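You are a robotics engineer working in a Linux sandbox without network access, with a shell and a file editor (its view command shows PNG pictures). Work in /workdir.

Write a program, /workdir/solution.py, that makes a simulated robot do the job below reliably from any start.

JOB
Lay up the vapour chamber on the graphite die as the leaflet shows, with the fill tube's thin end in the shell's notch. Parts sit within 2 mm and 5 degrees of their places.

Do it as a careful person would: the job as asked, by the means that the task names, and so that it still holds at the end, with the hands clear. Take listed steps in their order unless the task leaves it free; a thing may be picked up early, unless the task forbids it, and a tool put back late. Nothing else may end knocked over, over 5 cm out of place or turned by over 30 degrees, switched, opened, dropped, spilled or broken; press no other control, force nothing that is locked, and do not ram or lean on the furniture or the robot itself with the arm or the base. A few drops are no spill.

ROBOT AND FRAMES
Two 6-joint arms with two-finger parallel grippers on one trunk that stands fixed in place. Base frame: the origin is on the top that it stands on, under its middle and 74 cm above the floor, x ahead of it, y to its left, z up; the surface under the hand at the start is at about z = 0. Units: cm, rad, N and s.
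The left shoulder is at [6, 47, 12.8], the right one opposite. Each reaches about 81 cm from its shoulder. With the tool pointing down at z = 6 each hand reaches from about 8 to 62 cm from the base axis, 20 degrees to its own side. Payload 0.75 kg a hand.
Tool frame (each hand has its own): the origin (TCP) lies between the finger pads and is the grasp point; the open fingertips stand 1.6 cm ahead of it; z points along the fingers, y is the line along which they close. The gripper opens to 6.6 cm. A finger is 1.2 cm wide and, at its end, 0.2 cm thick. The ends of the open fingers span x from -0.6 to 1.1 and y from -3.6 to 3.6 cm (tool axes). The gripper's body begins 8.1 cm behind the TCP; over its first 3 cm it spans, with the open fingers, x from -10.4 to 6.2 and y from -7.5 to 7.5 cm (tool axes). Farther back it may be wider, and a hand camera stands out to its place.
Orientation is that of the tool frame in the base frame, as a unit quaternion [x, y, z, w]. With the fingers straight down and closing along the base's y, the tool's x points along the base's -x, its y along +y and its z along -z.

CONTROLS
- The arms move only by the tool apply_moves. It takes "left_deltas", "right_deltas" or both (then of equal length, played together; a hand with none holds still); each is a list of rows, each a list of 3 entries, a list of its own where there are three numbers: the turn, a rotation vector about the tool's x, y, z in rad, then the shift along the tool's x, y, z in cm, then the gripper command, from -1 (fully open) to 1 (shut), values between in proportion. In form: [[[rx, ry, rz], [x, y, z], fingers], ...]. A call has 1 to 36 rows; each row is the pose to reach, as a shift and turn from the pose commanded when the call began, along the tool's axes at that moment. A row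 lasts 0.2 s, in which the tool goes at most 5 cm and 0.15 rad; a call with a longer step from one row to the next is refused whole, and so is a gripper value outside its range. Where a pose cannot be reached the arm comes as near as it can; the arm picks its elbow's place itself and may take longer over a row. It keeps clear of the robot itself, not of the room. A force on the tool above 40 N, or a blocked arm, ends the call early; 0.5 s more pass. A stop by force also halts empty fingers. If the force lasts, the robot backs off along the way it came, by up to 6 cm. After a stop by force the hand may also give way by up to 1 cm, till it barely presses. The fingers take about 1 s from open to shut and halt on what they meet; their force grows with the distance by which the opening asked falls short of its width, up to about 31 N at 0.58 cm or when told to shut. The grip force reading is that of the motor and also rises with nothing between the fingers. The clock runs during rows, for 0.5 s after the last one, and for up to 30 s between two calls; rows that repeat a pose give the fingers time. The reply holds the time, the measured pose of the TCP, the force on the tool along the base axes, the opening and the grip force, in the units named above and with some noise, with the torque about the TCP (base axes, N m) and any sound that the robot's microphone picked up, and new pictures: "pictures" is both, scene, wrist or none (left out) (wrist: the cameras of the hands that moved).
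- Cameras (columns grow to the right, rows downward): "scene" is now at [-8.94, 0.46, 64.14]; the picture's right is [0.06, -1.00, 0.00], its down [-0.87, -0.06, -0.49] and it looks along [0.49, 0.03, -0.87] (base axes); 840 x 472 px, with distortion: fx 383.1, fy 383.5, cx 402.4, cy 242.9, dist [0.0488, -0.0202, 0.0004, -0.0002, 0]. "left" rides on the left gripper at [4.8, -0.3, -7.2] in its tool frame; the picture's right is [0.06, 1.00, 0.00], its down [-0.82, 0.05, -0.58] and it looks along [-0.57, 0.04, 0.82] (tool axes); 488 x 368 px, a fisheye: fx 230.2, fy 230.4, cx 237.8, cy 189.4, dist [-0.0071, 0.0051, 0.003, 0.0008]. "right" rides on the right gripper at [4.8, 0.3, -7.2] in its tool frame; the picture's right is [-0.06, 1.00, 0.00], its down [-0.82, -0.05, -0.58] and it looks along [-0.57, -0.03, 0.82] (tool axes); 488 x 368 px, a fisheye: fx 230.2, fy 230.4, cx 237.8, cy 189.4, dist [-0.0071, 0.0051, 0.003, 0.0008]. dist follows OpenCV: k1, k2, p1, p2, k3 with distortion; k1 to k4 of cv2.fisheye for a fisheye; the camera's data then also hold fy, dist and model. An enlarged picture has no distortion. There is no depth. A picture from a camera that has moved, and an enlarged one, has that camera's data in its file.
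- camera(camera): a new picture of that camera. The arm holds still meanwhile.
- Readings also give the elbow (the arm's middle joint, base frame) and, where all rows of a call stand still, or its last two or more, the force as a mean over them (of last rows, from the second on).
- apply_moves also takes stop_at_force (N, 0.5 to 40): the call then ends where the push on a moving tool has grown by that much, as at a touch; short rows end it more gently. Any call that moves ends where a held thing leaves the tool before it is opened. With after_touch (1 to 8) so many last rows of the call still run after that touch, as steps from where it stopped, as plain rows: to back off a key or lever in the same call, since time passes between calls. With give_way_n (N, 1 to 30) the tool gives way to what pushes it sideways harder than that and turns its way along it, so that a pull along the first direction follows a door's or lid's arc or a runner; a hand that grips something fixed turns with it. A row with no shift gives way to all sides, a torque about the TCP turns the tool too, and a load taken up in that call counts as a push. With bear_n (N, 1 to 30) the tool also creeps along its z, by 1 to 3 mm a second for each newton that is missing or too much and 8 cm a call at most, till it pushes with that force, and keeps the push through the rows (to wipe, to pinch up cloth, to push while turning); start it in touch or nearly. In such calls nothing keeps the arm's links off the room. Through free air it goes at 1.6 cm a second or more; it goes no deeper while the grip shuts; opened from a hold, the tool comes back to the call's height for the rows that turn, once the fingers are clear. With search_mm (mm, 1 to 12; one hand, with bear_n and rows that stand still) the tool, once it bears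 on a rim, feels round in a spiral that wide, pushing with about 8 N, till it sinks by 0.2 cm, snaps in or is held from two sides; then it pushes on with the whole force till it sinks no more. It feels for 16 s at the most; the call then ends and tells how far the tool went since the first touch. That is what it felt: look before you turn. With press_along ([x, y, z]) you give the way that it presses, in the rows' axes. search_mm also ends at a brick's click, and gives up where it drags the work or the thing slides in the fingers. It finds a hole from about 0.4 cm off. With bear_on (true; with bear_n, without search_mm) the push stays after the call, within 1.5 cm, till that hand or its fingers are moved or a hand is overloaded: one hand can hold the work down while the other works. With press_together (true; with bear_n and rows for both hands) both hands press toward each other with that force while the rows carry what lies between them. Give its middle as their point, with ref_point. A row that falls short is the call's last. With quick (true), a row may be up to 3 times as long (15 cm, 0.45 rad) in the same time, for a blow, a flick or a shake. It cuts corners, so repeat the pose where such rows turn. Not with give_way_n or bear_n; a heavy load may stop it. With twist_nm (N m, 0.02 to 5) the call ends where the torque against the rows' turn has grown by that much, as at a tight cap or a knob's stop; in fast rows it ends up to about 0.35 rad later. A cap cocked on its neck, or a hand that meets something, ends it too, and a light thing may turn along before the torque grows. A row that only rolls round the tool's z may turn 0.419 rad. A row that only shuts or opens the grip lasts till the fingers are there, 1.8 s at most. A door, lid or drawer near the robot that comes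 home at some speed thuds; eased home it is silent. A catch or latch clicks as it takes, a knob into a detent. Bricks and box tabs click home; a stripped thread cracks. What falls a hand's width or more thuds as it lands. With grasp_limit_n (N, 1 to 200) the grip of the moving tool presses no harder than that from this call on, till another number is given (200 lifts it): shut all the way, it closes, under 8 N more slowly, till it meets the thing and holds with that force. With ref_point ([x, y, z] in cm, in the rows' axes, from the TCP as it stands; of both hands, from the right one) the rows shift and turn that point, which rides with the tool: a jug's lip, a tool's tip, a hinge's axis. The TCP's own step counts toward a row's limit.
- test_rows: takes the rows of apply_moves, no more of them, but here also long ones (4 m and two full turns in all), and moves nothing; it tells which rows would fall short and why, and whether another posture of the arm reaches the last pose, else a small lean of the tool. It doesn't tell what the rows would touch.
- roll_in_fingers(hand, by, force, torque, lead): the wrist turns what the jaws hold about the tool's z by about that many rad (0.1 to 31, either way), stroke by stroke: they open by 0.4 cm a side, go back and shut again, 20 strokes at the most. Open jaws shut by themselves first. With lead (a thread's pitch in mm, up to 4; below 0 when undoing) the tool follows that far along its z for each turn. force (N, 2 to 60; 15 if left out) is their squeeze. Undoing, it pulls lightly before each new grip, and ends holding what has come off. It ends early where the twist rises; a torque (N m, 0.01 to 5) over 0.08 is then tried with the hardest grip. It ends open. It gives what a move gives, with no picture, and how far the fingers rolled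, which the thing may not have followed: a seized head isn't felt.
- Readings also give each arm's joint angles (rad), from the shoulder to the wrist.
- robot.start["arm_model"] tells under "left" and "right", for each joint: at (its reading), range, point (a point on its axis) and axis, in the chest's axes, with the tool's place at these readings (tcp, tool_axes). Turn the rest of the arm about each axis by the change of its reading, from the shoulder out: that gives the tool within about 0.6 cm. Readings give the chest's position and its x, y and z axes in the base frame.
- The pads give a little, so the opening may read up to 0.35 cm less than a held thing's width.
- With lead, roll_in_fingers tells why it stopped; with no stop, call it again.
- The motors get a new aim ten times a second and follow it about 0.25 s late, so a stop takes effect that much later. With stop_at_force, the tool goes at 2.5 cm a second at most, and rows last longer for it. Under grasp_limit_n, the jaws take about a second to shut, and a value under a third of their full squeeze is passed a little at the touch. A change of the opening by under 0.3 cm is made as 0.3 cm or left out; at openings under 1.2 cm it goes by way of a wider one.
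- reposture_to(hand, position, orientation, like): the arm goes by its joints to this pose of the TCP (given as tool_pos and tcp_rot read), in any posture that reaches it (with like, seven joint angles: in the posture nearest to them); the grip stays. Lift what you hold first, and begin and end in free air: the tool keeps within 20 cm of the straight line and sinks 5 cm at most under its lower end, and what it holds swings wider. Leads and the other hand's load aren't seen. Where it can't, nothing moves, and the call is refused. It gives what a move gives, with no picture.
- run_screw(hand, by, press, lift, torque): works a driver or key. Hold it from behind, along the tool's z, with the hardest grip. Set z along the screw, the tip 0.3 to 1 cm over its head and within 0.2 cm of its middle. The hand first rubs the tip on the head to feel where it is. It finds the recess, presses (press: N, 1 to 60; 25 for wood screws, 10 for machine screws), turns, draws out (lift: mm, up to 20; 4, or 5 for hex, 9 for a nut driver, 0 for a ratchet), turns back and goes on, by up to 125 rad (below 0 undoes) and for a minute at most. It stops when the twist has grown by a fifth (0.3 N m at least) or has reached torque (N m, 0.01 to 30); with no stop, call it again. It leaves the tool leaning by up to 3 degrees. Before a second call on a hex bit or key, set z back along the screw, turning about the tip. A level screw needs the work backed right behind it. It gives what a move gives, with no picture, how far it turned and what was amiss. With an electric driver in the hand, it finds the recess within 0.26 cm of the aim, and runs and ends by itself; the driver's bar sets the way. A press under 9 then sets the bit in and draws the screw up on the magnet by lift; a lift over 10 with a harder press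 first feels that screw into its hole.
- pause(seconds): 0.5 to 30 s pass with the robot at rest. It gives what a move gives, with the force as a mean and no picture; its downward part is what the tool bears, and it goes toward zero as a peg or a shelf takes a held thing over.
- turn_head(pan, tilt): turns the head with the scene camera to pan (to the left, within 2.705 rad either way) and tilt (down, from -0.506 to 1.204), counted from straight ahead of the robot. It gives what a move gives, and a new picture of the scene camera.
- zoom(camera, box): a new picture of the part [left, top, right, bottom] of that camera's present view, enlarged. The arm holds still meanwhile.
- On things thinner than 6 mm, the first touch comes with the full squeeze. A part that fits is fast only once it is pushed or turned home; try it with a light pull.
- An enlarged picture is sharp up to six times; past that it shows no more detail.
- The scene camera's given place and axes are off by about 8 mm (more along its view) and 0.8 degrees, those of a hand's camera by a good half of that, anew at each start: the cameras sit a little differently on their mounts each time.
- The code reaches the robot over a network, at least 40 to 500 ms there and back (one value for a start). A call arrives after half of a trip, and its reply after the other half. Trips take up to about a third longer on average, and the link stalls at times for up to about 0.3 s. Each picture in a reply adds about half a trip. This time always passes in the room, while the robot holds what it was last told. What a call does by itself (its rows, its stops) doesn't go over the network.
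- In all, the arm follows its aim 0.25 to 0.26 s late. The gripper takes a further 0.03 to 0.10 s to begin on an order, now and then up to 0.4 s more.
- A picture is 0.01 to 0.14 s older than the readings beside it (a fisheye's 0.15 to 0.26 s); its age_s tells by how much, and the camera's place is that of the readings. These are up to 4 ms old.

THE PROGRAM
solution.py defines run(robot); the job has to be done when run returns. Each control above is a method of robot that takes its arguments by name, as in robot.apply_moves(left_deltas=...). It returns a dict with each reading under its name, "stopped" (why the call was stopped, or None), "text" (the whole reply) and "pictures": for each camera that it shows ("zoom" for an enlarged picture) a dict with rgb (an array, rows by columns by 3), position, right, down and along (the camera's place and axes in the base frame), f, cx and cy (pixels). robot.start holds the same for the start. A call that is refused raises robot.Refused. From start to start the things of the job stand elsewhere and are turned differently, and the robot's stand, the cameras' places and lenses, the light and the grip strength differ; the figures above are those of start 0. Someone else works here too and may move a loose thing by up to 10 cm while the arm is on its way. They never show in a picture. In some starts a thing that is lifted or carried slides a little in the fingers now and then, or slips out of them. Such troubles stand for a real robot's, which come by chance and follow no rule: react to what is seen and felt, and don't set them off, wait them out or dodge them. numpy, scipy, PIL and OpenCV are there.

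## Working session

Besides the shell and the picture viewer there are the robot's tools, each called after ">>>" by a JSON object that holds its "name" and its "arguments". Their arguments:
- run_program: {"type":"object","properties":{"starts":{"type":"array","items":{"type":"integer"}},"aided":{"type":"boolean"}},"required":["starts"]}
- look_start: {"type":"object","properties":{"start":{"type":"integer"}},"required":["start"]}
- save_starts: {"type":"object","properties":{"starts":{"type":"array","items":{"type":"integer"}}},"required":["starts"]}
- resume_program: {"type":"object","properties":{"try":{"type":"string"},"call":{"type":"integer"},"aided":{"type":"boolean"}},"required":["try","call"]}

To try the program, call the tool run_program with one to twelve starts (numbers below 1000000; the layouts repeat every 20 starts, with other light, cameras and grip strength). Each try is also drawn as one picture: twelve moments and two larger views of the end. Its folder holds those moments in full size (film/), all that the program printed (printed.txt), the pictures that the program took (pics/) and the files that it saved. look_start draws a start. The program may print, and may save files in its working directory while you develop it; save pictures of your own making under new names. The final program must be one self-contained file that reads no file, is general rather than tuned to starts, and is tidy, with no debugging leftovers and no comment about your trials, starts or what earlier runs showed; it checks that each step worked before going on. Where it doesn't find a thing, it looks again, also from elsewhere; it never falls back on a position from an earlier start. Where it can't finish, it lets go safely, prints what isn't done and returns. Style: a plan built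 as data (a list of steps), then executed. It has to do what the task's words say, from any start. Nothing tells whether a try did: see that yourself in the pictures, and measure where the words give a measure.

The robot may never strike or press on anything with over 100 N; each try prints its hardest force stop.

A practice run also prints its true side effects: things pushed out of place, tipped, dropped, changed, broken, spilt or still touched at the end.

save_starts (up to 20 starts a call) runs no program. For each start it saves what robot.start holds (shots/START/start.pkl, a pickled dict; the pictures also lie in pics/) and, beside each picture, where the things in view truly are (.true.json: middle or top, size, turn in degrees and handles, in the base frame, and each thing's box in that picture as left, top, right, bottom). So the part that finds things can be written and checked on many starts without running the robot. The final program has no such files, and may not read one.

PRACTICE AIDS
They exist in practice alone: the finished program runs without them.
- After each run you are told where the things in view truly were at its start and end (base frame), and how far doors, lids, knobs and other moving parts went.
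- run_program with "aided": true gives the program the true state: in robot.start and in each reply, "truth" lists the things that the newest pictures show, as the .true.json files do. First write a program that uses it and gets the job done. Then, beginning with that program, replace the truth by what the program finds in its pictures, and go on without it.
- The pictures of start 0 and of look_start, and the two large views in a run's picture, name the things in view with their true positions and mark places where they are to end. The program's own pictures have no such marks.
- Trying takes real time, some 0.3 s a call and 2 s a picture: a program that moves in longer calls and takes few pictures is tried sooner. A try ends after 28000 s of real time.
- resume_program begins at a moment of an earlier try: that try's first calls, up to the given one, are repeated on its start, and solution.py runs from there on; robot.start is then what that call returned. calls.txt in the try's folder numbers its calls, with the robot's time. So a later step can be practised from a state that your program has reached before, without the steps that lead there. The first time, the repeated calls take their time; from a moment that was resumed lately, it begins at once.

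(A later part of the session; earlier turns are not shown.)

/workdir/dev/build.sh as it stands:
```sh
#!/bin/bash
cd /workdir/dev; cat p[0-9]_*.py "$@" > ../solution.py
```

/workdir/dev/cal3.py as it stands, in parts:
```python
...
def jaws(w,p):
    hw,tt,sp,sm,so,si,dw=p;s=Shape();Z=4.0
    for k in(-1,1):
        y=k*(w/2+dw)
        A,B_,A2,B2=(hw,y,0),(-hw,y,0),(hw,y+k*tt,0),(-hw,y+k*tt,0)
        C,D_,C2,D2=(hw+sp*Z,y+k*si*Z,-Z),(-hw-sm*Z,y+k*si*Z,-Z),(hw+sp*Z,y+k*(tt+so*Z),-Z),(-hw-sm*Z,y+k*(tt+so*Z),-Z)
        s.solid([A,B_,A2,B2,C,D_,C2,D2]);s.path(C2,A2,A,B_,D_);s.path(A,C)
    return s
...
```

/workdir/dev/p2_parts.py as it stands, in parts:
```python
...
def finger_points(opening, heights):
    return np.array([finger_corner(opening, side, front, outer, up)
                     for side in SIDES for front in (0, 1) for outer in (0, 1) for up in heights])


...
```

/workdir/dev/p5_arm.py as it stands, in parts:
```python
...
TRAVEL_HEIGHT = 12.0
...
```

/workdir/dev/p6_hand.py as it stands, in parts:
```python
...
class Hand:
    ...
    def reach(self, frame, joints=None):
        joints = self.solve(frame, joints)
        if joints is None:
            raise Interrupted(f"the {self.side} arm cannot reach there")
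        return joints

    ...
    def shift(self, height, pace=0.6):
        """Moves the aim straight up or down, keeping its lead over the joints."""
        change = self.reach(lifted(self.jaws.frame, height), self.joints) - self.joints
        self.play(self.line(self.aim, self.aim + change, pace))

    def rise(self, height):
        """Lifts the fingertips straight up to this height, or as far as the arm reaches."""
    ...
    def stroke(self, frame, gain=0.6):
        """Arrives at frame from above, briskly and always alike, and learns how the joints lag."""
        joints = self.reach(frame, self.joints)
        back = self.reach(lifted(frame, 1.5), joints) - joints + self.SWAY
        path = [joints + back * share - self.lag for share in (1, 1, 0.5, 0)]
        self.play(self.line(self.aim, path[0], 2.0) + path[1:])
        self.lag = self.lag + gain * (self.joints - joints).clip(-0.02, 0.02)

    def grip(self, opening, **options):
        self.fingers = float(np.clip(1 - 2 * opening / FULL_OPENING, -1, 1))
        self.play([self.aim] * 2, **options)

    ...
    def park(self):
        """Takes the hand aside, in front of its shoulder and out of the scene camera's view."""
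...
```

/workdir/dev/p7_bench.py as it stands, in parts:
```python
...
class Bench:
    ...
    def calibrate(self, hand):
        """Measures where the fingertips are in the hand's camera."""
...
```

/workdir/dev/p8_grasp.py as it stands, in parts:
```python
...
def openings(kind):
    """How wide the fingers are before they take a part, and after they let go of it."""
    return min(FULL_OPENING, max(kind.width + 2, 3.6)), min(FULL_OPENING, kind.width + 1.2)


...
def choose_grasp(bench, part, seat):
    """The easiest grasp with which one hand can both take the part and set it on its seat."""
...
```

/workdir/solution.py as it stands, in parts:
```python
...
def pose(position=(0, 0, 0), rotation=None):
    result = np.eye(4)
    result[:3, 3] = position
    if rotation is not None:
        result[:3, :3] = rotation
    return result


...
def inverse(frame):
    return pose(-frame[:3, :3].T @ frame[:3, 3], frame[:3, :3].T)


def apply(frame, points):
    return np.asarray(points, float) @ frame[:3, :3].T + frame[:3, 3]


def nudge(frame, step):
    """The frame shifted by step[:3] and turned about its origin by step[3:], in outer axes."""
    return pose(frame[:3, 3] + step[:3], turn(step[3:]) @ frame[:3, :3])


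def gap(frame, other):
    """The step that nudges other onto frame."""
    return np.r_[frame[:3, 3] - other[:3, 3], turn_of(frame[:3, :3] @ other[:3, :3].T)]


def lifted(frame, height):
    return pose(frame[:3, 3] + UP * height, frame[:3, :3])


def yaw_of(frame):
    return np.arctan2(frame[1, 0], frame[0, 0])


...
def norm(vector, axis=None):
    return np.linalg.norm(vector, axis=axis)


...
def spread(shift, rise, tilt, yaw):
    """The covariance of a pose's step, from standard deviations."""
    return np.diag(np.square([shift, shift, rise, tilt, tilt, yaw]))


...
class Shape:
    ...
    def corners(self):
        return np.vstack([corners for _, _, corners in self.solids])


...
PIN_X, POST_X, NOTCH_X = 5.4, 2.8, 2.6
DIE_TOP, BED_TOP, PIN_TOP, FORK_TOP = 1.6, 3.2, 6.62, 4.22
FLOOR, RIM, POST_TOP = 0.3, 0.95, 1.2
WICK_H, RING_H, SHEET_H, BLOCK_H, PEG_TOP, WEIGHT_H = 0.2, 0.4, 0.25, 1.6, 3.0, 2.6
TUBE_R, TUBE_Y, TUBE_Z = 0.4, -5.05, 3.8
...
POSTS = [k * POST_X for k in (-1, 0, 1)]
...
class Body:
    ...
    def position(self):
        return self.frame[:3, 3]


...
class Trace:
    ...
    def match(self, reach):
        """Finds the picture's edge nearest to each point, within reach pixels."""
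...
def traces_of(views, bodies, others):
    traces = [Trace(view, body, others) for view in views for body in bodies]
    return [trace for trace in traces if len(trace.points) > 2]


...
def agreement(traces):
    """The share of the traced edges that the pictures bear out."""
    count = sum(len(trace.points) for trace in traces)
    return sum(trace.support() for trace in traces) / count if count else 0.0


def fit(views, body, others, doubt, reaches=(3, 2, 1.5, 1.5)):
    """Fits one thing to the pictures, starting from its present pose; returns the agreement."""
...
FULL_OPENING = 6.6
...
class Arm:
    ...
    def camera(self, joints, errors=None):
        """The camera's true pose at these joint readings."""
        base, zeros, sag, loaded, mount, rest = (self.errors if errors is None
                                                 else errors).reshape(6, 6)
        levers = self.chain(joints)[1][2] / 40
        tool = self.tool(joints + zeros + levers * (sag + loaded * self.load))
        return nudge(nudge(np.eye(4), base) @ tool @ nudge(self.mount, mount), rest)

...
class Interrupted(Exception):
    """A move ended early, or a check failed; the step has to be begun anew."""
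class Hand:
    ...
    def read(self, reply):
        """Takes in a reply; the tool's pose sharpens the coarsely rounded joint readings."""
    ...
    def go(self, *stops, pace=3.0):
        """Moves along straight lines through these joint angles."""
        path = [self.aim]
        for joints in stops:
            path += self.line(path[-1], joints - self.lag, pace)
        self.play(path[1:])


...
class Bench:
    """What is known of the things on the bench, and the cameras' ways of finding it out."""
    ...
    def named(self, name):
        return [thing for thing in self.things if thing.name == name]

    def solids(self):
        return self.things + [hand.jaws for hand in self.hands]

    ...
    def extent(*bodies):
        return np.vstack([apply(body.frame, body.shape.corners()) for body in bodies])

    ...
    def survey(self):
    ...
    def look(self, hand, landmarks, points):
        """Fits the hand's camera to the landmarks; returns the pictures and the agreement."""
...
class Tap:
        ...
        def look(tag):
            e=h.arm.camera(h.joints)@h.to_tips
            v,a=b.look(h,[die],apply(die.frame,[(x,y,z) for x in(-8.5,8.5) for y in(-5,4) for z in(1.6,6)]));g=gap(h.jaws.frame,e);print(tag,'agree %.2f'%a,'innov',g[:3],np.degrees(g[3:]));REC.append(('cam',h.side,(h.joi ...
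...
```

```bash
cd /workdir/dev; cat > p9_job.py <<'E'


# ---------------------------------------------------------------- the job

@dataclass
class Step:
    """Sets one part on its seat, given in the frame of the thing that takes it."""
    title: str
    part: str
    on: str
    seat: tuple
    entry: float            # above the seat: where the part meets its pins, posts or forks
    floor: float = -9.0     # above the seat: how low the fingertips may go


PLAN = [
    Step("shell on the die's pins", "shell", "die", (0, 0, BED_TOP), PIN_TOP - BED_TOP),
    Step("wick over the posts", "wick", "shell", (0, 0, FLOOR), POST_TOP - FLOOR,
         floor=RIM - FLOOR + 0.08),
    *[Step(f"ring on post {number}", "ring", "shell", (x, 0, FLOOR + WICK_H),
           POST_TOP - FLOOR - WICK_H, floor=0.0) for number, x in enumerate(POSTS, 1)],
    Step("fill tube in the forks and the notch", "tube", "die", (NOTCH_X, TUBE_Y, TUBE_Z), 0.65),
    Step("closing sheet on the pins", "sheet", "die", (0, 0, BED_TOP + RIM),
         PIN_TOP - BED_TOP - RIM, floor=0.0),
    Step("pressure block on the pins", "block", "die", (0, 0, BED_TOP + RIM + SHEET_H),
         PIN_TOP - BED_TOP - RIM - SHEET_H),
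    Step("ring weight on the block's peg", "weight", "block", (0, 0, BLOCK_H), PEG_TOP - BLOCK_H),
]
ATTEMPTS = 4


class Job:
    """Carries out the steps of the plan."""

    def __init__(self, robot):
        self.bench = Bench(robot)

    def prepare(self):
        for hand in self.bench.hands:
            hand.park()
            self.bench.calibrate(hand)
        self.bench.survey()

    def steer(self, hand, goal, slack, watch):
        """Strokes the fingertips to goal() until a look shows them within slack (across, up)."""
        def excess():
            miss = gap(goal(), hand.jaws.frame)
            return max((norm(miss[:2]) + 3 * abs(miss[5])) / slack[0], abs(miss[2]) / slack[1],
                       norm(miss[3:5]) / 0.025)

        for allowed in (1, 1, 1.3, 1.6, 2):
            for _ in range(4):
                hand.stroke(goal())
                if excess() < allowed:
                    break
            watch()
            if excess() < allowed:
                return
        raise Interrupted(f"the {hand.side} hand does not come to rest where it should")

    def sight(self, hand, part):
        """Looks at a part that is about to be taken."""
        views = self.bench.look(hand, np.vstack([part.extent(), lifted(part.frame, 0.5)[:3, 3]]))
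        traces = traces_of(views[1:], [part], self.bench.solids())
        for trace in traces:
            trace.match(2)
        if agreement(traces) < SEEN:
            raise Interrupted(f"the {part.name} is not where it was")

    def pick(self, grasp, part):
        hand, kind = grasp.hand, part.kind
        part.frame = part.frame @ grasp.at_pick

        def goal(height=0.0):
            return lifted(part.frame @ grasp.tips, height)

        watch = partial(self.sight, hand, part)
        clear = kind.top - kind.grip[2] + 0.7
        hand.rise(TRAVEL_HEIGHT)
        hand.fingers = 1 - 2 * openings(kind)[0] / FULL_OPENING
        hand.go(hand.reach(goal(TRAVEL_HEIGHT - goal()[2, 3])))
        watch()
        hand.go(hand.reach(goal(clear + 2.5), hand.joints))
        watch()
        self.steer(hand, partial(goal, clear), (0.25, 0.25), watch)
        self.steer(hand, goal, (0.15, 0.06 if kind.top < 0.5 else 0.12), watch)
        hand.grip(0, grasp_limit_n=kind.squeeze)
        if not kind.width - 0.45 < hand.opening < kind.width + 0.15:
            raise Interrupted(f"the fingers missed the {part.name}")
        hand.held, hand.hold = part, inverse(hand.jaws.frame) @ part.frame
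        hand.arm.load = kind.mass

    def release_height(self, step, kind, hold):
        """How far above its seat a part is let go, when held like this."""
        tips = apply(inverse(hold), finger_points(kind.width, [0]))
        return max(0.0, step.floor - tips[:, 2].min())

    def place(self, step, hand, seat):
        bench, part = self.bench, hand.held

        def goal(height):
            return lifted(seat, height) @ inverse(hand.hold)

        def watch():
            bench.look(hand, np.vstack([part.extent(), apply(seat, part.shape.corners())]))

        def release():
            return self.release_height(step, part.kind, hand.hold)

        top = max(thing.extent()[:, 2].max() for thing in bench.things if thing is not part)
        carry = top + 2.5 - seat[2, 3]
        hand.rise(goal(carry)[2, 3])
        hand.go(hand.reach(goal(carry)))
        watch()
        self.steer(hand, lambda: goal(max(step.entry, release()) + 1.0), (0.2, 0.25), watch)
        self.steer(hand, lambda: goal(max(step.entry + 0.12, release())), (0.06, 0.07), watch)
        for _ in range(8):
            left = part.position[2] - seat[2, 3] - release()
            if left < 0.15:
                break
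            hand.shift(-min(left + 0.05, 1.4), pace=0.75)
            watch()
        else:
            raise Interrupted(f"the {part.name} does not go down")
        self.let_go(hand)

    def let_go(self, hand):
        part, hand.held = hand.held, None
        hand.grip(openings(part.kind)[1])
        hand.arm.load = 0.0
        hand.rise(hand.jaws.position[2] + 2.5)
        hand.grip(FULL_OPENING)

    def verify(self, hand, part, seat):
        bench = self.bench
        part.frame = seat
        views = bench.look(hand, part.extent())
        score = fit(views[1:], part, bench.solids(), spread(0.1, 0.2, 0.03, 0.02))
        miss = gap(part.frame, seat)
        if score < SEEN or norm(miss[:2]) > 0.15 or abs(miss[2]) > 0.15 or norm(miss[3:]) > 0.06:
            raise Interrupted(f"the {part.name} is not on its seat")
        part.frame, part.fixed = nudge(seat, miss * [1, 1, 0, 0, 0, 1]), True

    def do(self, step):
        bench = self.bench
        part = next(thing for thing in bench.named(step.part) if not thing.fixed)
        seat = bench.named(step.on)[0].frame @ pose(step.seat)
        grasp = choose_grasp(bench, part, lifted(seat, max(0, step.floor)))
        for hand in bench.hands:
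            if hand is not grasp.hand:
                hand.park()
        self.pick(grasp, part)
        self.place(step, grasp.hand, seat @ grasp.at_seat)
        self.verify(grasp.hand, part, seat @ grasp.at_seat)


def run(robot):
    job = Job(robot)
    job.prepare()
    for step in PLAN:
        job.do(step)
    for hand in job.bench.hands:
        hand.park()
E
cat > dbg.py <<'E'


import pickle,time,traceback
np.set_printoptions(precision=2,suppress=True,linewidth=190)
REC=[];CLOCK=[0];NCALL=[0];LOOKS=[]
class Tap:
    def __init__(s,r): s._r=r;s.start=r.start;s.Refused=r.Refused;REC.append(('start',{},r.start))
    def __getattr__(s,n):
        f=getattr(s._r,n)
        def g(**k):
            o=f(**k);REC.append((n,k,o));NCALL[0]+=1
            if 'clock' in o: CLOCK[0]=o['clock']
            if o.get('stopped'): say('STOPPED',o['stopped'])
            return o
        return g
def say(*a): print('[%d %.0f]'%(NCALL[0],CLOCK[0]),*a,flush=True)
def md(g): return '%s mm %s deg'%((g[:3]*10).round(1),np.degrees(g[3:]).round(1))
def wrapm(cls,name):
    def deco(w):
        f=getattr(cls,name);setattr(cls,name,lambda *a,**k:w(f,*a,**k))
    return deco
def snap(b): return [(t.name,t.frame.copy(),t.fixed) for t in b.things]
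@wrapm(Bench,'calibrate')
def _(f,b,h):
    t=h.to_tips;s=f(b,h);say('calib',h.side,round(s,2),'cam from tips',inverse(h.to_tips)[:3,3],md(gap(h.to_tips,t)));return s
@wrapm(Bench,'survey')
def _(f,b,*a,**k):
    r=f(b,*a,**k)
    for t in b.things: say('  thing',t.name,t.position,round(np.degrees(yaw_of(t.frame)),1))
    return r
@wrapm(Bench,'best_fit')
def _(f,b,*a,**k):
    s,t=f(b,*a,**k);say('   fit',t.name,t.position,round(s,2));return s,t
@wrapm(Bench,'look')
def _(f,b,h,*a,**k):
    e=h.tips(h.joints);hold=h.hold;t0=time.time();n0=NCALL[0];before=snap(b);V=None
    try:
        V=f(b,h,*a,**k);return V
    finally:
        txt=''
        if V:
            for t in b.things:
                tr=traces_of(V[1:],[t],b.solids())
                for x in tr: x.match(2)
                if tr and len(tr[0].points)>25: txt+=' %s:%.2f'%(t.name[:4],agreement(tr))
        LOOKS.append(dict(call=n0,end=NCALL[0],side=h.side,before=before,things=snap(b),camera=h.camera.frame,expected=e@inverse(h.to_tips),jaws=h.jaws.frame,opening=h.opening,held=b.things.index(h.held) if h.held in b.things else None,joints=h.joints))
        say('look',h.side[0],h.jaws.position,'innov',md(gap(h.jaws.frame,e)),txt,('hold '+str(h.hold[:3,3])+' d '+md(gap(h.hold,hold))) if h.held else '','%.1fs'%(time.time()-t0))
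@wrapm(Hand,'stroke')
def _(f,h,frame,*a,**k):
    f(h,frame,*a,**k);say('   stroke',md(gap(h.jaws.frame,frame)))
@wrapm(Hand,'shift')
def _(f,h,d,*a,**k):
    j=h.jaws.frame;f(h,d,*a,**k);say('   shift %.2f'%d,md(gap(h.jaws.frame,j)),'F',REC[-1][2][h.side+'_wrist_force'])
@wrapm(Hand,'grip')
def _(f,h,o,**k):
    j=h.jaws.frame;f(h,o,**k);say('   grip',o,'->',h.opening,REC[-1][2][h.side+'_gripper_force'],md(gap(h.jaws.frame,j)))
@wrapm(Job,'pick')
def _(f,j,g,p):
    say('PICK',p.name,g.hand.side,'cost %.2f'%g.cost,'tool z in part',g.tips[:3,2],'at',p.position);return f(j,g,p)
@wrapm(Job,'place')
def _(f,j,s,h,seat):
    say('PLACE',s.title,seat[:3,3]);return f(j,s,h,seat)
@wrapm(Job,'let_go')
def _(f,j,h):
    say('LET GO',h.held and h.held.position);return f(j,h)
@wrapm(Job,'verify')
def _(f,j,h,p,seat):
    try: return f(j,h,p,seat)
    finally: say('VERIFY',p.name,p.position,md(gap(p.frame,seat)))
_run=run
def run(robot):
    t0=time.time()
    try: _run(Tap(robot))
    except Exception: print(traceback.format_exc())
    finally:
        say('real %.0f s'%(time.time()-t0));pickle.dump((REC,LOOKS),open('rec.pkl','wb'))
E
./build.sh dbg.py; python -c "import ast;ast.parse(open('/workdir/solution.py').read())"; df -h /workdir | tail -1
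```

```text
/dev/vda        252G  1.6G   80G   2% /
```

>>> {"name": "run_program", "arguments": {"starts": [0]}}

```text
start 0: the program ran to its end; ended at 139 s after 126 calls; force stops 0; side effects: none; picture: runs/009_start0/film.png
truly, at the start (base frame, cm): milled shell middle [4.0, 25.1, 2.3], turned -94.0 degrees; holed wick middle [12.4, 24.5, 1.9], turned -94.0 degrees; sintered ring middle [21.2, -19.0, 2.0], turned -95.0 degrees; sintered ring middle [20.8, -23.5, 2.0], turned -95.0 degrees; sintered ring middle [20.3, -27.9, 2.0], turned -95.0 degrees; fill tube middle [16.3, -25.3, 2.2], turned -95.0 degrees; closing sheet middle [20.9, 23.9, 1.9], turned -94.0 degrees; pressure block middle [5.6, -12.6, 1.5], turned 106.0 degrees; ring weight middle [30.2, -12.5, 1.3], turned -46.0 degrees; lay-up leaflet middle [46.6, 16.0, 13.3], turned -91.0 degrees; pegged board middle [18.2, -23.2, 1.1], turned -95.0 degrees; ribbed board middle [12.4, 24.5, 0.9], turned -94.0 degrees; mesh roll middle [53.0, -42.0, 8.0], turned -80.0 degrees; mesh roll middle [51.5, -51.5, 8.0], turned -105.0 degrees
truly, at the end (base frame, cm): milled shell middle [25.0, 5.0, 3.9], turned -90.0 degrees; holed wick middle [24.9, 5.1, 3.7], turned -90.0 degrees; sintered ring middle [21.2, -19.0, 2.0], turned -95.0 degrees; sintered ring middle [20.8, -23.5, 2.0], turned -95.0 degrees; sintered ring middle [20.3, -27.9, 2.0], turned -95.0 degrees; fill tube middle [16.3, -25.3, 2.2], turned -95.0 degrees; closing sheet middle [20.9, 23.9, 1.9], turned -94.0 degrees; pressure block middle [5.6, -12.6, 1.5], turned 106.0 degrees; ring weight middle [30.2, -12.5, 1.3], turned -46.0 degrees; pegged board middle [18.2, -23.2, 1.1], turned -95.0 degrees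; shell carton middle [49.5, 55.0, 5.5], turned -86.0 degrees; ribbed board middle [12.4, 24.5, 0.9], turned -94.0 degrees; mesh roll middle [53.0, -42.0, 8.0], turned -80.0 degrees; lay-up leaflet middle [46.6, 16.0, 13.3], turned -91.0 degrees; mesh roll middle [51.5, -51.5, 8.0], turned -105.0 degrees
]    stroke [-0.5  1.5 -0.5] mm [ 0.1  0.3 -0.3] deg
[107 113]    stroke [ 1.2 -0.9  0.8] mm [-0.3 -0.3  0.2] deg
[108 115]    stroke [-0.  -1.   0.5] mm [-0.1  0.1  0. ] deg
[109 116]    stroke [-1.5  0.3 -0.7] mm [ 0.3  0.2 -0.3] deg
[111 116] look l [24.63  4.62  4.2 ] innov [ 0.2 -0.3  0.3] mm [-0.2  0.3  0.1] deg  die:0.50 shel:0.69 wick:0.66 hold [ 0.07  0.01 -0.29] d [0.  0.1 0.1] mm [ 0.  -0.1  0.1] deg 2.8s
[112 119]    stroke [-0.7 -0.1 -0.1] mm [ 0. -0. -0.] deg
[114 119] look l [24.67  4.62  4.22] innov [-0.1  0.2 -0.1] mm [-0.   0.1 -0. ] deg  die:0.48 shel:0.69 wick:0.66 hold [ 0.08 -0.01 -0.33] d [ 0.  -0.1 -0.4] mm [-0.2  0.6 -0.2] deg 3.9s
[114 119] LET GO [24.66  4.69  4.55]
[115 121]    grip 5.2 -> 5.16 0.1 [ 5.3 -0.   0.1] mm [-0.5 -0.3  0.5] deg
[116 122]    shift 2.50 [-3.2  7.3  9.2] mm [ 2.1  1.  -0.2] deg F [0.0, 0.7, -5.0]
[117 123]    shift 1.58 [ 0.  -0.7 16.1] mm [-0.  -0.  -0.1] deg F [0.1, 1.7, -6.2]
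[118 124]    grip 6.6 -> 6.58 0.0 [-0.4 -0.3  1. ] mm [ 0. -0. -0.] deg
[120 124] look l [24.86  5.25  6.88] innov [ 0.1 -0.1  0.2] mm [ 0.2  0.2 -0. ] deg  die:0.36 shel:0.60 wick:0.61  2.2s
[120 124] VERIFY wick [24.74  4.75  3.51] [-0.   0.6  0. ] mm [-0.  -0.  -0.2] deg
[121 130]    shift 5.12 [-0.7  0.8 50. ] mm [0.1 0.  0.1] deg F [1.4, 1.5, -6.2]
[123 135] PICK ring right cost 2.41 tool z in part [-0.2   0.   -0.98] at [ 20.94 -19.26   1.8 ]
[126 138] look r [ 21.1  -20.78  11.42] innov [ 2.5 -8.3  0.9] mm [-2.3 -1.1  1.5] deg  pegg:0.48 ring:0.10  3.2s
Traceback (most recent call last):
  File "solution.py", line 1408, in run
    try: _run(Tap(robot))
         ~~~~^^^^^^^^^^^^
  File "solution.py", line 1333, in run
    job.do(step)
    ~~~~~~^^^^^^
  File "solution.py", line 1324, in do
    self.pick(grasp, part)
    ~~~~~~~~~^^^^^^^^^^^^^
  File "solution.py", line 1355, in <lambda>
    f=getattr(cls,name);setattr(cls,name,lambda *a,**k:w(f,*a,**k))
                                                       ~^^^^^^^^^^
  File "solution.py", line 1394, in _
    say('PICK',p.name,g.hand.side,'cost %.2f'%g.cost,'tool z in part',g.tips[:3,2],'at',p.position);return f(j,g,p)
                                                                                                           ~^^^^^^^
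  File "solution.py", line 1254, in pick
    watch()
    ~~~~~^^
  File "solution.py", line 1240, in sight
    raise Interrupted(f"the {part.name} is not where it was")
<run_path>.Interrupted: the ring is not where it was

[126 138] real 235 s
```

```bash
cd /workdir; cut -c1-230 runs/009_start0/printed.txt | head -125
```

```text
[3 4] calib left 0.79 cam from tips [ 4.68 -0.21 -8.83] [-1.4  1.4  2. ] mm [ 0.2 -0.2 -0.2] deg
[6 8] calib right 0.77 cam from tips [ 4.    0.17 -8.83] [ 0.  -2.7 -2.1] mm [-0.   0.3  0.3] deg
[7 8]    fit die [24.6   5.02  0.  ] 0.65
[7 8]    fit ribbed board [11.99 24.65 -0.  ] 0.53
[7 8]    fit pegged board [ 17.69 -23.35  -0.  ] 0.57
[11 8]    fit shell [ 3.57 24.73  1.79] 0.57
[12 8]    fit shell [20.15 23.28  1.8 ] 0.21
[12 8]    fit sheet [20.54 23.55  1.8 ] 0.64
[13 8]    fit wick [12.08 24.17  1.79] 0.56
[14 8]    fit block [  5.21 -12.95   0.01] 0.76
[15 8]    fit weight [ 29.88 -12.86   0.  ] 0.66
[15 8]    fit ring [ 20.43 -23.86   1.8 ] 0.7
[15 8]    fit ring [ 20.02 -28.35   1.8 ] 0.73
[15 8]    fit ring [ 20.85 -19.37   1.8 ] 0.74
[15 8]    fit ring [ 20.43 -23.86   1.8 ] 0.7
[15 8]    fit ring [ 20.02 -28.35   1.8 ] 0.73
[15 8]    fit ring [ 20.43 -23.86   1.8 ] 0.7
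[15 8]    fit tube [ 15.98 -25.75   2.2 ] 0.73
[15 8]   thing die [24.72  4.68  0.01] -89.9
[15 8]   thing ribbed board [12.07 24.16  0.  ] 85.9
[15 8]   thing pegged board [ 17.85 -23.65   0.  ] 84.7
[15 8]   thing shell [ 3.57 24.73  1.79] -94.1
[15 8]   thing sheet [20.54 23.55  1.8 ] 85.9
[15 8]   thing wick [12.08 24.17  1.79] 85.9
[15 8]   thing block [  5.21 -12.95   0.01] 106.2
[15 8]   thing weight [ 29.88 -12.86   0.  ] 0.0
[15 8]   thing ring [ 20.85 -19.37   1.8 ] -0.0
[15 8]   thing ring [ 20.02 -28.35   1.8 ] -0.0
[15 8]   thing ring [ 20.43 -23.86   1.8 ] 0.0
[15 8]   thing tube [ 15.98 -25.75   2.2 ] -95.5
[15 8] PICK shell left cost 0.03 tool z in part [ 0.  0. -1.] at [ 3.57 24.73  1.79]
[18 23] look l [ 4.13 26.64 11.81] innov [ 4.5 13.   3.8] mm [ 3.9  0.8 -0.8] deg  ribb:0.56 shel:0.59 wick:0.44  2.7s
[21 25] look l [ 3.79 24.85  5.8 ] innov [ 1.5 -0.  -1.6] mm [-0.1 -0.1  0. ] deg  ribb:0.34 shel:0.62 wick:0.62  1.9s
[22 27]    stroke [-0.7  0.8 -0.2] mm [ 0.2 -0.3 -0.3] deg
[24 27] look l [ 3.46 24.82  3.45] innov [ 0.1 -0.3  0.3] mm [ 0.  -0.1  0. ] deg  ribb:0.38 shel:0.62 wick:0.81  1.8s
[25 30]    stroke [-0.2 -0.2  0.3] mm [0.1 0.  0.3] deg
[27 30] look l [ 3.44 24.76  1.89] innov [-0.2  0.2  0.2] mm [ 0.1 -0.1  0. ] deg  ribb:0.38 shel:0.61 wick:0.79  2.1s
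[28 32]    grip 0 -> 5.16 24.3 [ 0.2 -0.1 -1. ] mm [-0.2 -0.  -0. ] deg
[28 32] PLACE shell on the die's pins [24.72  4.68  3.21]
[29 34]    shift 7.35 [ 1.3  7.6 65.2] mm [ 1.9 -0.2 -0.3] deg F [-1.8, 0.8, -6.7]
[30 35]    shift 0.84 [ 0.1 -0.1  8.2] mm [-0. -0. -0.] deg F [-0.9, 1.3, -7.3]
[33 37] look l [24.78  5.48  8.24] innov [3.  1.1 2.2] mm [-0.3 -0.4 -0.4] deg  die:0.60 shel:0.59 hold [ 0.02 -0.    0.02] d [ 0.2 -0.2  0.2] mm [ 0. -0. -0.] deg 2.3s
[34 40]    stroke [-0.1  1.3 -5.3] mm [0.6 0.2 0.1] deg
[35 41]    stroke [-0.3  1.  -5.1] mm [ 0.6  0.2 -0.1] deg
[36 43]    stroke [-0.3  0.3 -3.7] mm [ 0.5  0.2 -0.2] deg
[37 44]    stroke [ 0.9  0.8 -0.9] mm [0.2 0.1 0.2] deg
[39 44] look l [24.79  4.82  7.52] innov [-0.2  0.9 -0.4] mm [-0.   0.1 -0.1] deg  die:0.58 shel:0.56 weig:0.39 hold [ 0.03 -0.   -0.01] d [ 0.1 -0.  -0.3] mm [0.1 0.4 0.1] deg 1.9s
[40 46]    stroke [-0.3 -0.5  2.8] mm [-0.2 -0.3  0. ] deg
[41 48]    stroke [0.1 0.7 0.5] mm [-0.3  0.1 -0. ] deg
[42 49]    stroke [ 0.4 -0.6  1.8] mm [-0.  -0.3 -0.2] deg
[43 51]    stroke [-0.3  0.3 -0.4] mm [-0.1  0.3  0.2] deg
[45 51] look l [24.69  4.71  6.62] innov [ 0.1  0.2 -0.8] mm [-0.2  0.   0.2] deg  die:0.52 shel:0.58 hold [ 0.03 -0.   -0.02] d [-0.  -0.  -0.1] mm [-0.3 -0.1  0. ] deg 2.0s
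[46 53]    stroke [-0.8 -1.2  1.5] mm [-0.1 -0.3 -0.1] deg
[47 54]    stroke [-0.3 -0.3 -0.2] mm [ 0.1 -0.1 -0.1] deg
[49 54] look l [24.72  4.64  6.76] innov [0.2 0.2 0.4] mm [ 0.1 -0.   0.1] deg  die:0.50 shel:0.59 hold [ 0.03 -0.01  0.01] d [ 0.  -0.   0.2] mm [ 0.3 -0.2 -0.1] deg 1.9s
[50 56]    shift -1.40 [ -0.6   0.1 -14.1] mm [-0.1  0.2 -0.1] deg F [-0.1, -1.1, 2.1]
[52 56] look l [24.69  4.65  5.34] innov [ 0.3  0.1 -0. ] mm [0.  0.  0.1] deg  die:0.44 shel:0.54 hold [ 0.03 -0.01 -0.02] d [-0.   0.  -0.2] mm [-0.1  0.4 -0. ] deg 2.3s
[53 58]    shift -1.40 [  0.2   0.4 -13.1] mm [-0. -0.  0.] deg F [0.5, -2.3, 2.4]
[55 58] look l [24.75  4.65  3.96] innov [ 0.4 -0.3 -0.7] mm [ 0.1  0.5 -0. ] deg  die:0.66 shel:0.58 hold [ 0.03 -0.   -0.02] d [-0.  0. -0.] mm [-0.2 -0.2  0. ] deg 2.4s
[56 60]    shift -0.82 [-0.4 -0.2 -8.3] mm [ 0.1  0.1 -0. ] deg F [0.5, -3.5, 2.7]
[58 60] look l [24.76  4.63  3.15] innov [ 0.5 -0.   0.2] mm [0.  0.2 0. ] deg  die:0.72 shel:0.55 hold [ 0.03 -0.01 -0.01] d [ 0. -0.  0.] mm [ 0.   0.1 -0. ] deg 2.2s
[58 60] LET GO [24.75  4.67  3.16]
[59 62]    grip 6.4 -> 6.36 0.0 [ 0.3 -0.1 -0.4] mm [-0.1  0.2  0.2] deg
[60 63]    shift 2.50 [-2.1  5.8 10.7] mm [ 1.7  0.7 -0.1] deg F [-0.4, -0.1, -5.7]
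[61 64]    shift 1.43 [ 0.1 -0.2 14.5] mm [0.  0.  0.1] deg F [-1.2, 0.1, -5.5]
[62 65]    grip 6.6 -> 6.36 0.1 [0.2 0.  0.5] mm [0. 0. 0.] deg
[64 65] look l [24.56  5.12  5.86] innov [-0.4 -0.6  1.8] mm [-0.  -0.  -0.1] deg  die:0.69 shel:0.61  1.9s
[64 65] VERIFY shell [24.75  4.69  3.21] [0.3 0.1 0. ] mm [0.  0.  0.1] deg
[64 65] PICK wick left cost 0.74 tool z in part [ 0.  0. -1.] at [12.13 24.18  1.79]
[65 68]    shift 6.14 [-0.3  0.6 61.1] mm [-0.  -0.  -0.2] deg F [-0.8, 0.0, -6.8]
[68 70] look l [12.23 24.   11.87] innov [-1.4 -1.1 -1.5] mm [-0.4 -0.3  0.1] deg  shee:0.38 wick:0.42  2.0s
[71 72] look l [12.42 23.94  5.49] innov [ 1.9  0.1 -0.6] mm [0.2 0.1 0.5] deg  wick:0.68  1.7s
[72 75]    stroke [ 0.1 -1.4  2.8] mm [-0.7 -0.1  0.1] deg
[73 76]    stroke [ 0.1 -0.3  1.6] mm [-0.5 -0.2  0.1] deg
[75 76] look l [12.25 24.08  2.92] innov [0.1 0.1 0.6] mm [0.1 0.2 0. ] deg  wick:0.68  2.0s
[76 78]    stroke [-0.2 -0.4  0.5] mm [0.  0.1 0.2] deg
[78 78] look l [12.22 24.08  1.66] innov [0.3 0.1 0.1] mm [-0.1  0.   0. ] deg  wick:0.68  1.8s
[79 82]    grip 0 -> 3.98 9.3 [ 0.1  0.1 -1.2] mm [ 0.   0.  -0.3] deg
[79 82] PLACE wick over the posts [24.75  4.69  3.51]
[80 83]    shift 7.34 [-0.7  6.4 65.5] mm [1.2 0.7 0. ] deg F [-1.2, -0.5, -7.0]
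[81 84]    shift 0.78 [-0.  0.  8.] mm [ 0.  0. -0.] deg F [-0.2, 0.3, -5.6]
[84 86] look l [24.45  5.42  8.05] innov [-0.6  1.8  0.7] mm [-0.1  0.  -0.7] deg  die:0.66 shel:0.34 wick:0.64 hold [ 0.07 -0.   -0.28] d [ 0.3  0.1 -0.2] mm [-0.1 -0.4 -0. ] deg 2.8s
[85 89]    stroke [ 0.7  0.  -3.7] mm [ 0.3 -0.  -0.2] deg
[86 90]    stroke [ 0.6  0.1 -2.6] mm [ 0.3  0.5 -0. ] deg
[87 92]    stroke [-0.7  1.4 -4.4] mm [ 0.5  0.1 -0. ] deg
[88 93]    stroke [ 0.1  0.4 -3.3] mm [0.1 0.2 0.2] deg
[90 93] look l [24.72  4.63  4.86] innov [-0.4 -0.3 -0.6] mm [0.1 0.2 0.1] deg  die:0.71 shel:0.71 wick:0.66 hold [ 0.07  0.   -0.26] d [0.  0.  0.2] mm [ 0.1 -0.4  0. ] deg 3.1s
[91 96]    stroke [0.2 0.2 0.4] mm [-0.   0.   0.1] deg
[93 96] look l [24.8   4.61  5.34] innov [ 0.3 -0.3  0.5] mm [ 0.1 -0.   0. ] deg  die:0.74 shel:0.67 wick:0.66 hold [ 0.07  0.   -0.26] d [-0.  0. -0.] mm [ 0.3 -0.  -0. ] deg 2.7s
[94 98]    stroke [-0.3 -0.6  4.8] mm [-0.4 -0.1  0. ] deg
[95 100]    stroke [ 0.3 -0.8  1.1] mm [-0.2 -0.  -0.2] deg
[96 101]    stroke [0.5 0.3 1.8] mm [ 0.1  0.  -0. ] deg
[97 102]    stroke [ 0.3  0.4 -0.1] mm [ 0.   0.1 -0.1] deg
[99 102] look l [24.79  4.65  4.27] innov [ 0.1 -0.1  0.1] mm [0.  0.  0.1] deg  die:0.74 shel:0.71 wick:0.70 hold [ 0.07  0.   -0.32] d [ 0.   0.  -0.6] mm [-0.1  0.7  0. ] deg 3.1s
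[100 105]    stroke [ 0.7  0.7 -0.5] mm [0.2 0.  0.1] deg
[101 106]    stroke [-1.2 -0.4 -0.1] mm [0.1 0.2 0. ] deg
[102 108]    stroke [-0.7 -0.1 -0.1] mm [ 0.1 -0.3  0.1] deg
[103 109]    stroke [ 0.2 -0.3 -0.4] mm [-0.2 -0.1  0. ] deg
[105 109] look l [24.83  4.57  4.17] innov [ 0.6 -0.2 -0.3] mm [-0.1 -0.2 -0.1] deg  die:0.50 shel:0.62 wick:0.71 hold [ 0.07 -0.   -0.29] d [-0.  -0.1  0.3] mm [-0.1 -0.4 -0.1] deg 3.0s
[106 112]    stroke [-0.5  1.5 -0.5] mm [ 0.1  0.3 -0.3] deg
[107 113]    stroke [ 1.2 -0.9  0.8] mm [-0.3 -0.3  0.2] deg
[108 115]    stroke [-0.  -1.   0.5] mm [-0.1  0.1  0. ] deg
[109 116]    stroke [-1.5  0.3 -0.7] mm [ 0.3  0.2 -0.3] deg
[111 116] look l [24.63  4.62  4.2 ] innov [ 0.2 -0.3  0.3] mm [-0.2  0.3  0.1] deg  die:0.50 shel:0.69 wick:0.66 hold [ 0.07  0.01 -0.29] d [0.  0.1 0.1] mm [ 0.  -0.1  0.1] deg 2.8s
[112 119]    stroke [-0.7 -0.1 -0.1] mm [ 0. -0. -0.] deg
[114 119] look l [24.67  4.62  4.22] innov [-0.1  0.2 -0.1] mm [-0.   0.1 -0. ] deg  die:0.48 shel:0.69 wick:0.66 hold [ 0.08 -0.01 -0.33] d [ 0.  -0.1 -0.4] mm [-0.2  0.6 -0.2] deg 3.9s
[114 119] LET GO [24.66  4.69  4.55]
[115 121]    grip 5.2 -> 5.16 0.1 [ 5.3 -0.   0.1] mm [-0.5 -0.3  0.5] deg
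[116 122]    shift 2.50 [-3.2  7.3  9.2] mm [ 2.1  1.  -0.2] deg F [0.0, 0.7, -5.0]
[117 123]    shift 1.58 [ 0.  -0.7 16.1] mm [-0.  -0.  -0.1] deg F [0.1, 1.7, -6.2]
[118 124]    grip 6.6 -> 6.58 0.0 [-0.4 -0.3  1. ] mm [ 0. -0. -0.] deg
[120 124] look l [24.86  5.25  6.88] innov [ 0.1 -0.1  0.2] mm [ 0.2  0.2 -0. ] deg  die:0.36 shel:0.60 wick:0.61  2.2s
[120 124] VERIFY wick [24.74  4.75  3.51] [-0.   0.6  0. ] mm [-0.  -0.  -0.2] deg
[121 130]    shift 5.12 [-0.7  0.8 50. ] mm [0.1 0.  0.1] deg F [1.4, 1.5, -6.2]
[123 135] PICK ring right cost 2.41 tool z in part [-0.2   0.   -0.98] at [ 20.94 -19.26   1.8 ]
[126 138] look r [ 21.1  -20.78  11.42] innov [ 2.5 -8.3  0.9] mm [-2.3 -1.1  1.5] deg  pegg:0.48 ring:0.10  3.2s
Traceback (most recent call last):
  File "solution.py", line 1408, in run
    try: _run(Tap(robot))
         ~~~~^^^^^^^^^^^^
  File "solution.py", line 1333, in run
    job.do(step)
    ~~~~~~^^^^^^
  File "solution.py", line 1324, in do
    self.pick(grasp, part)
```

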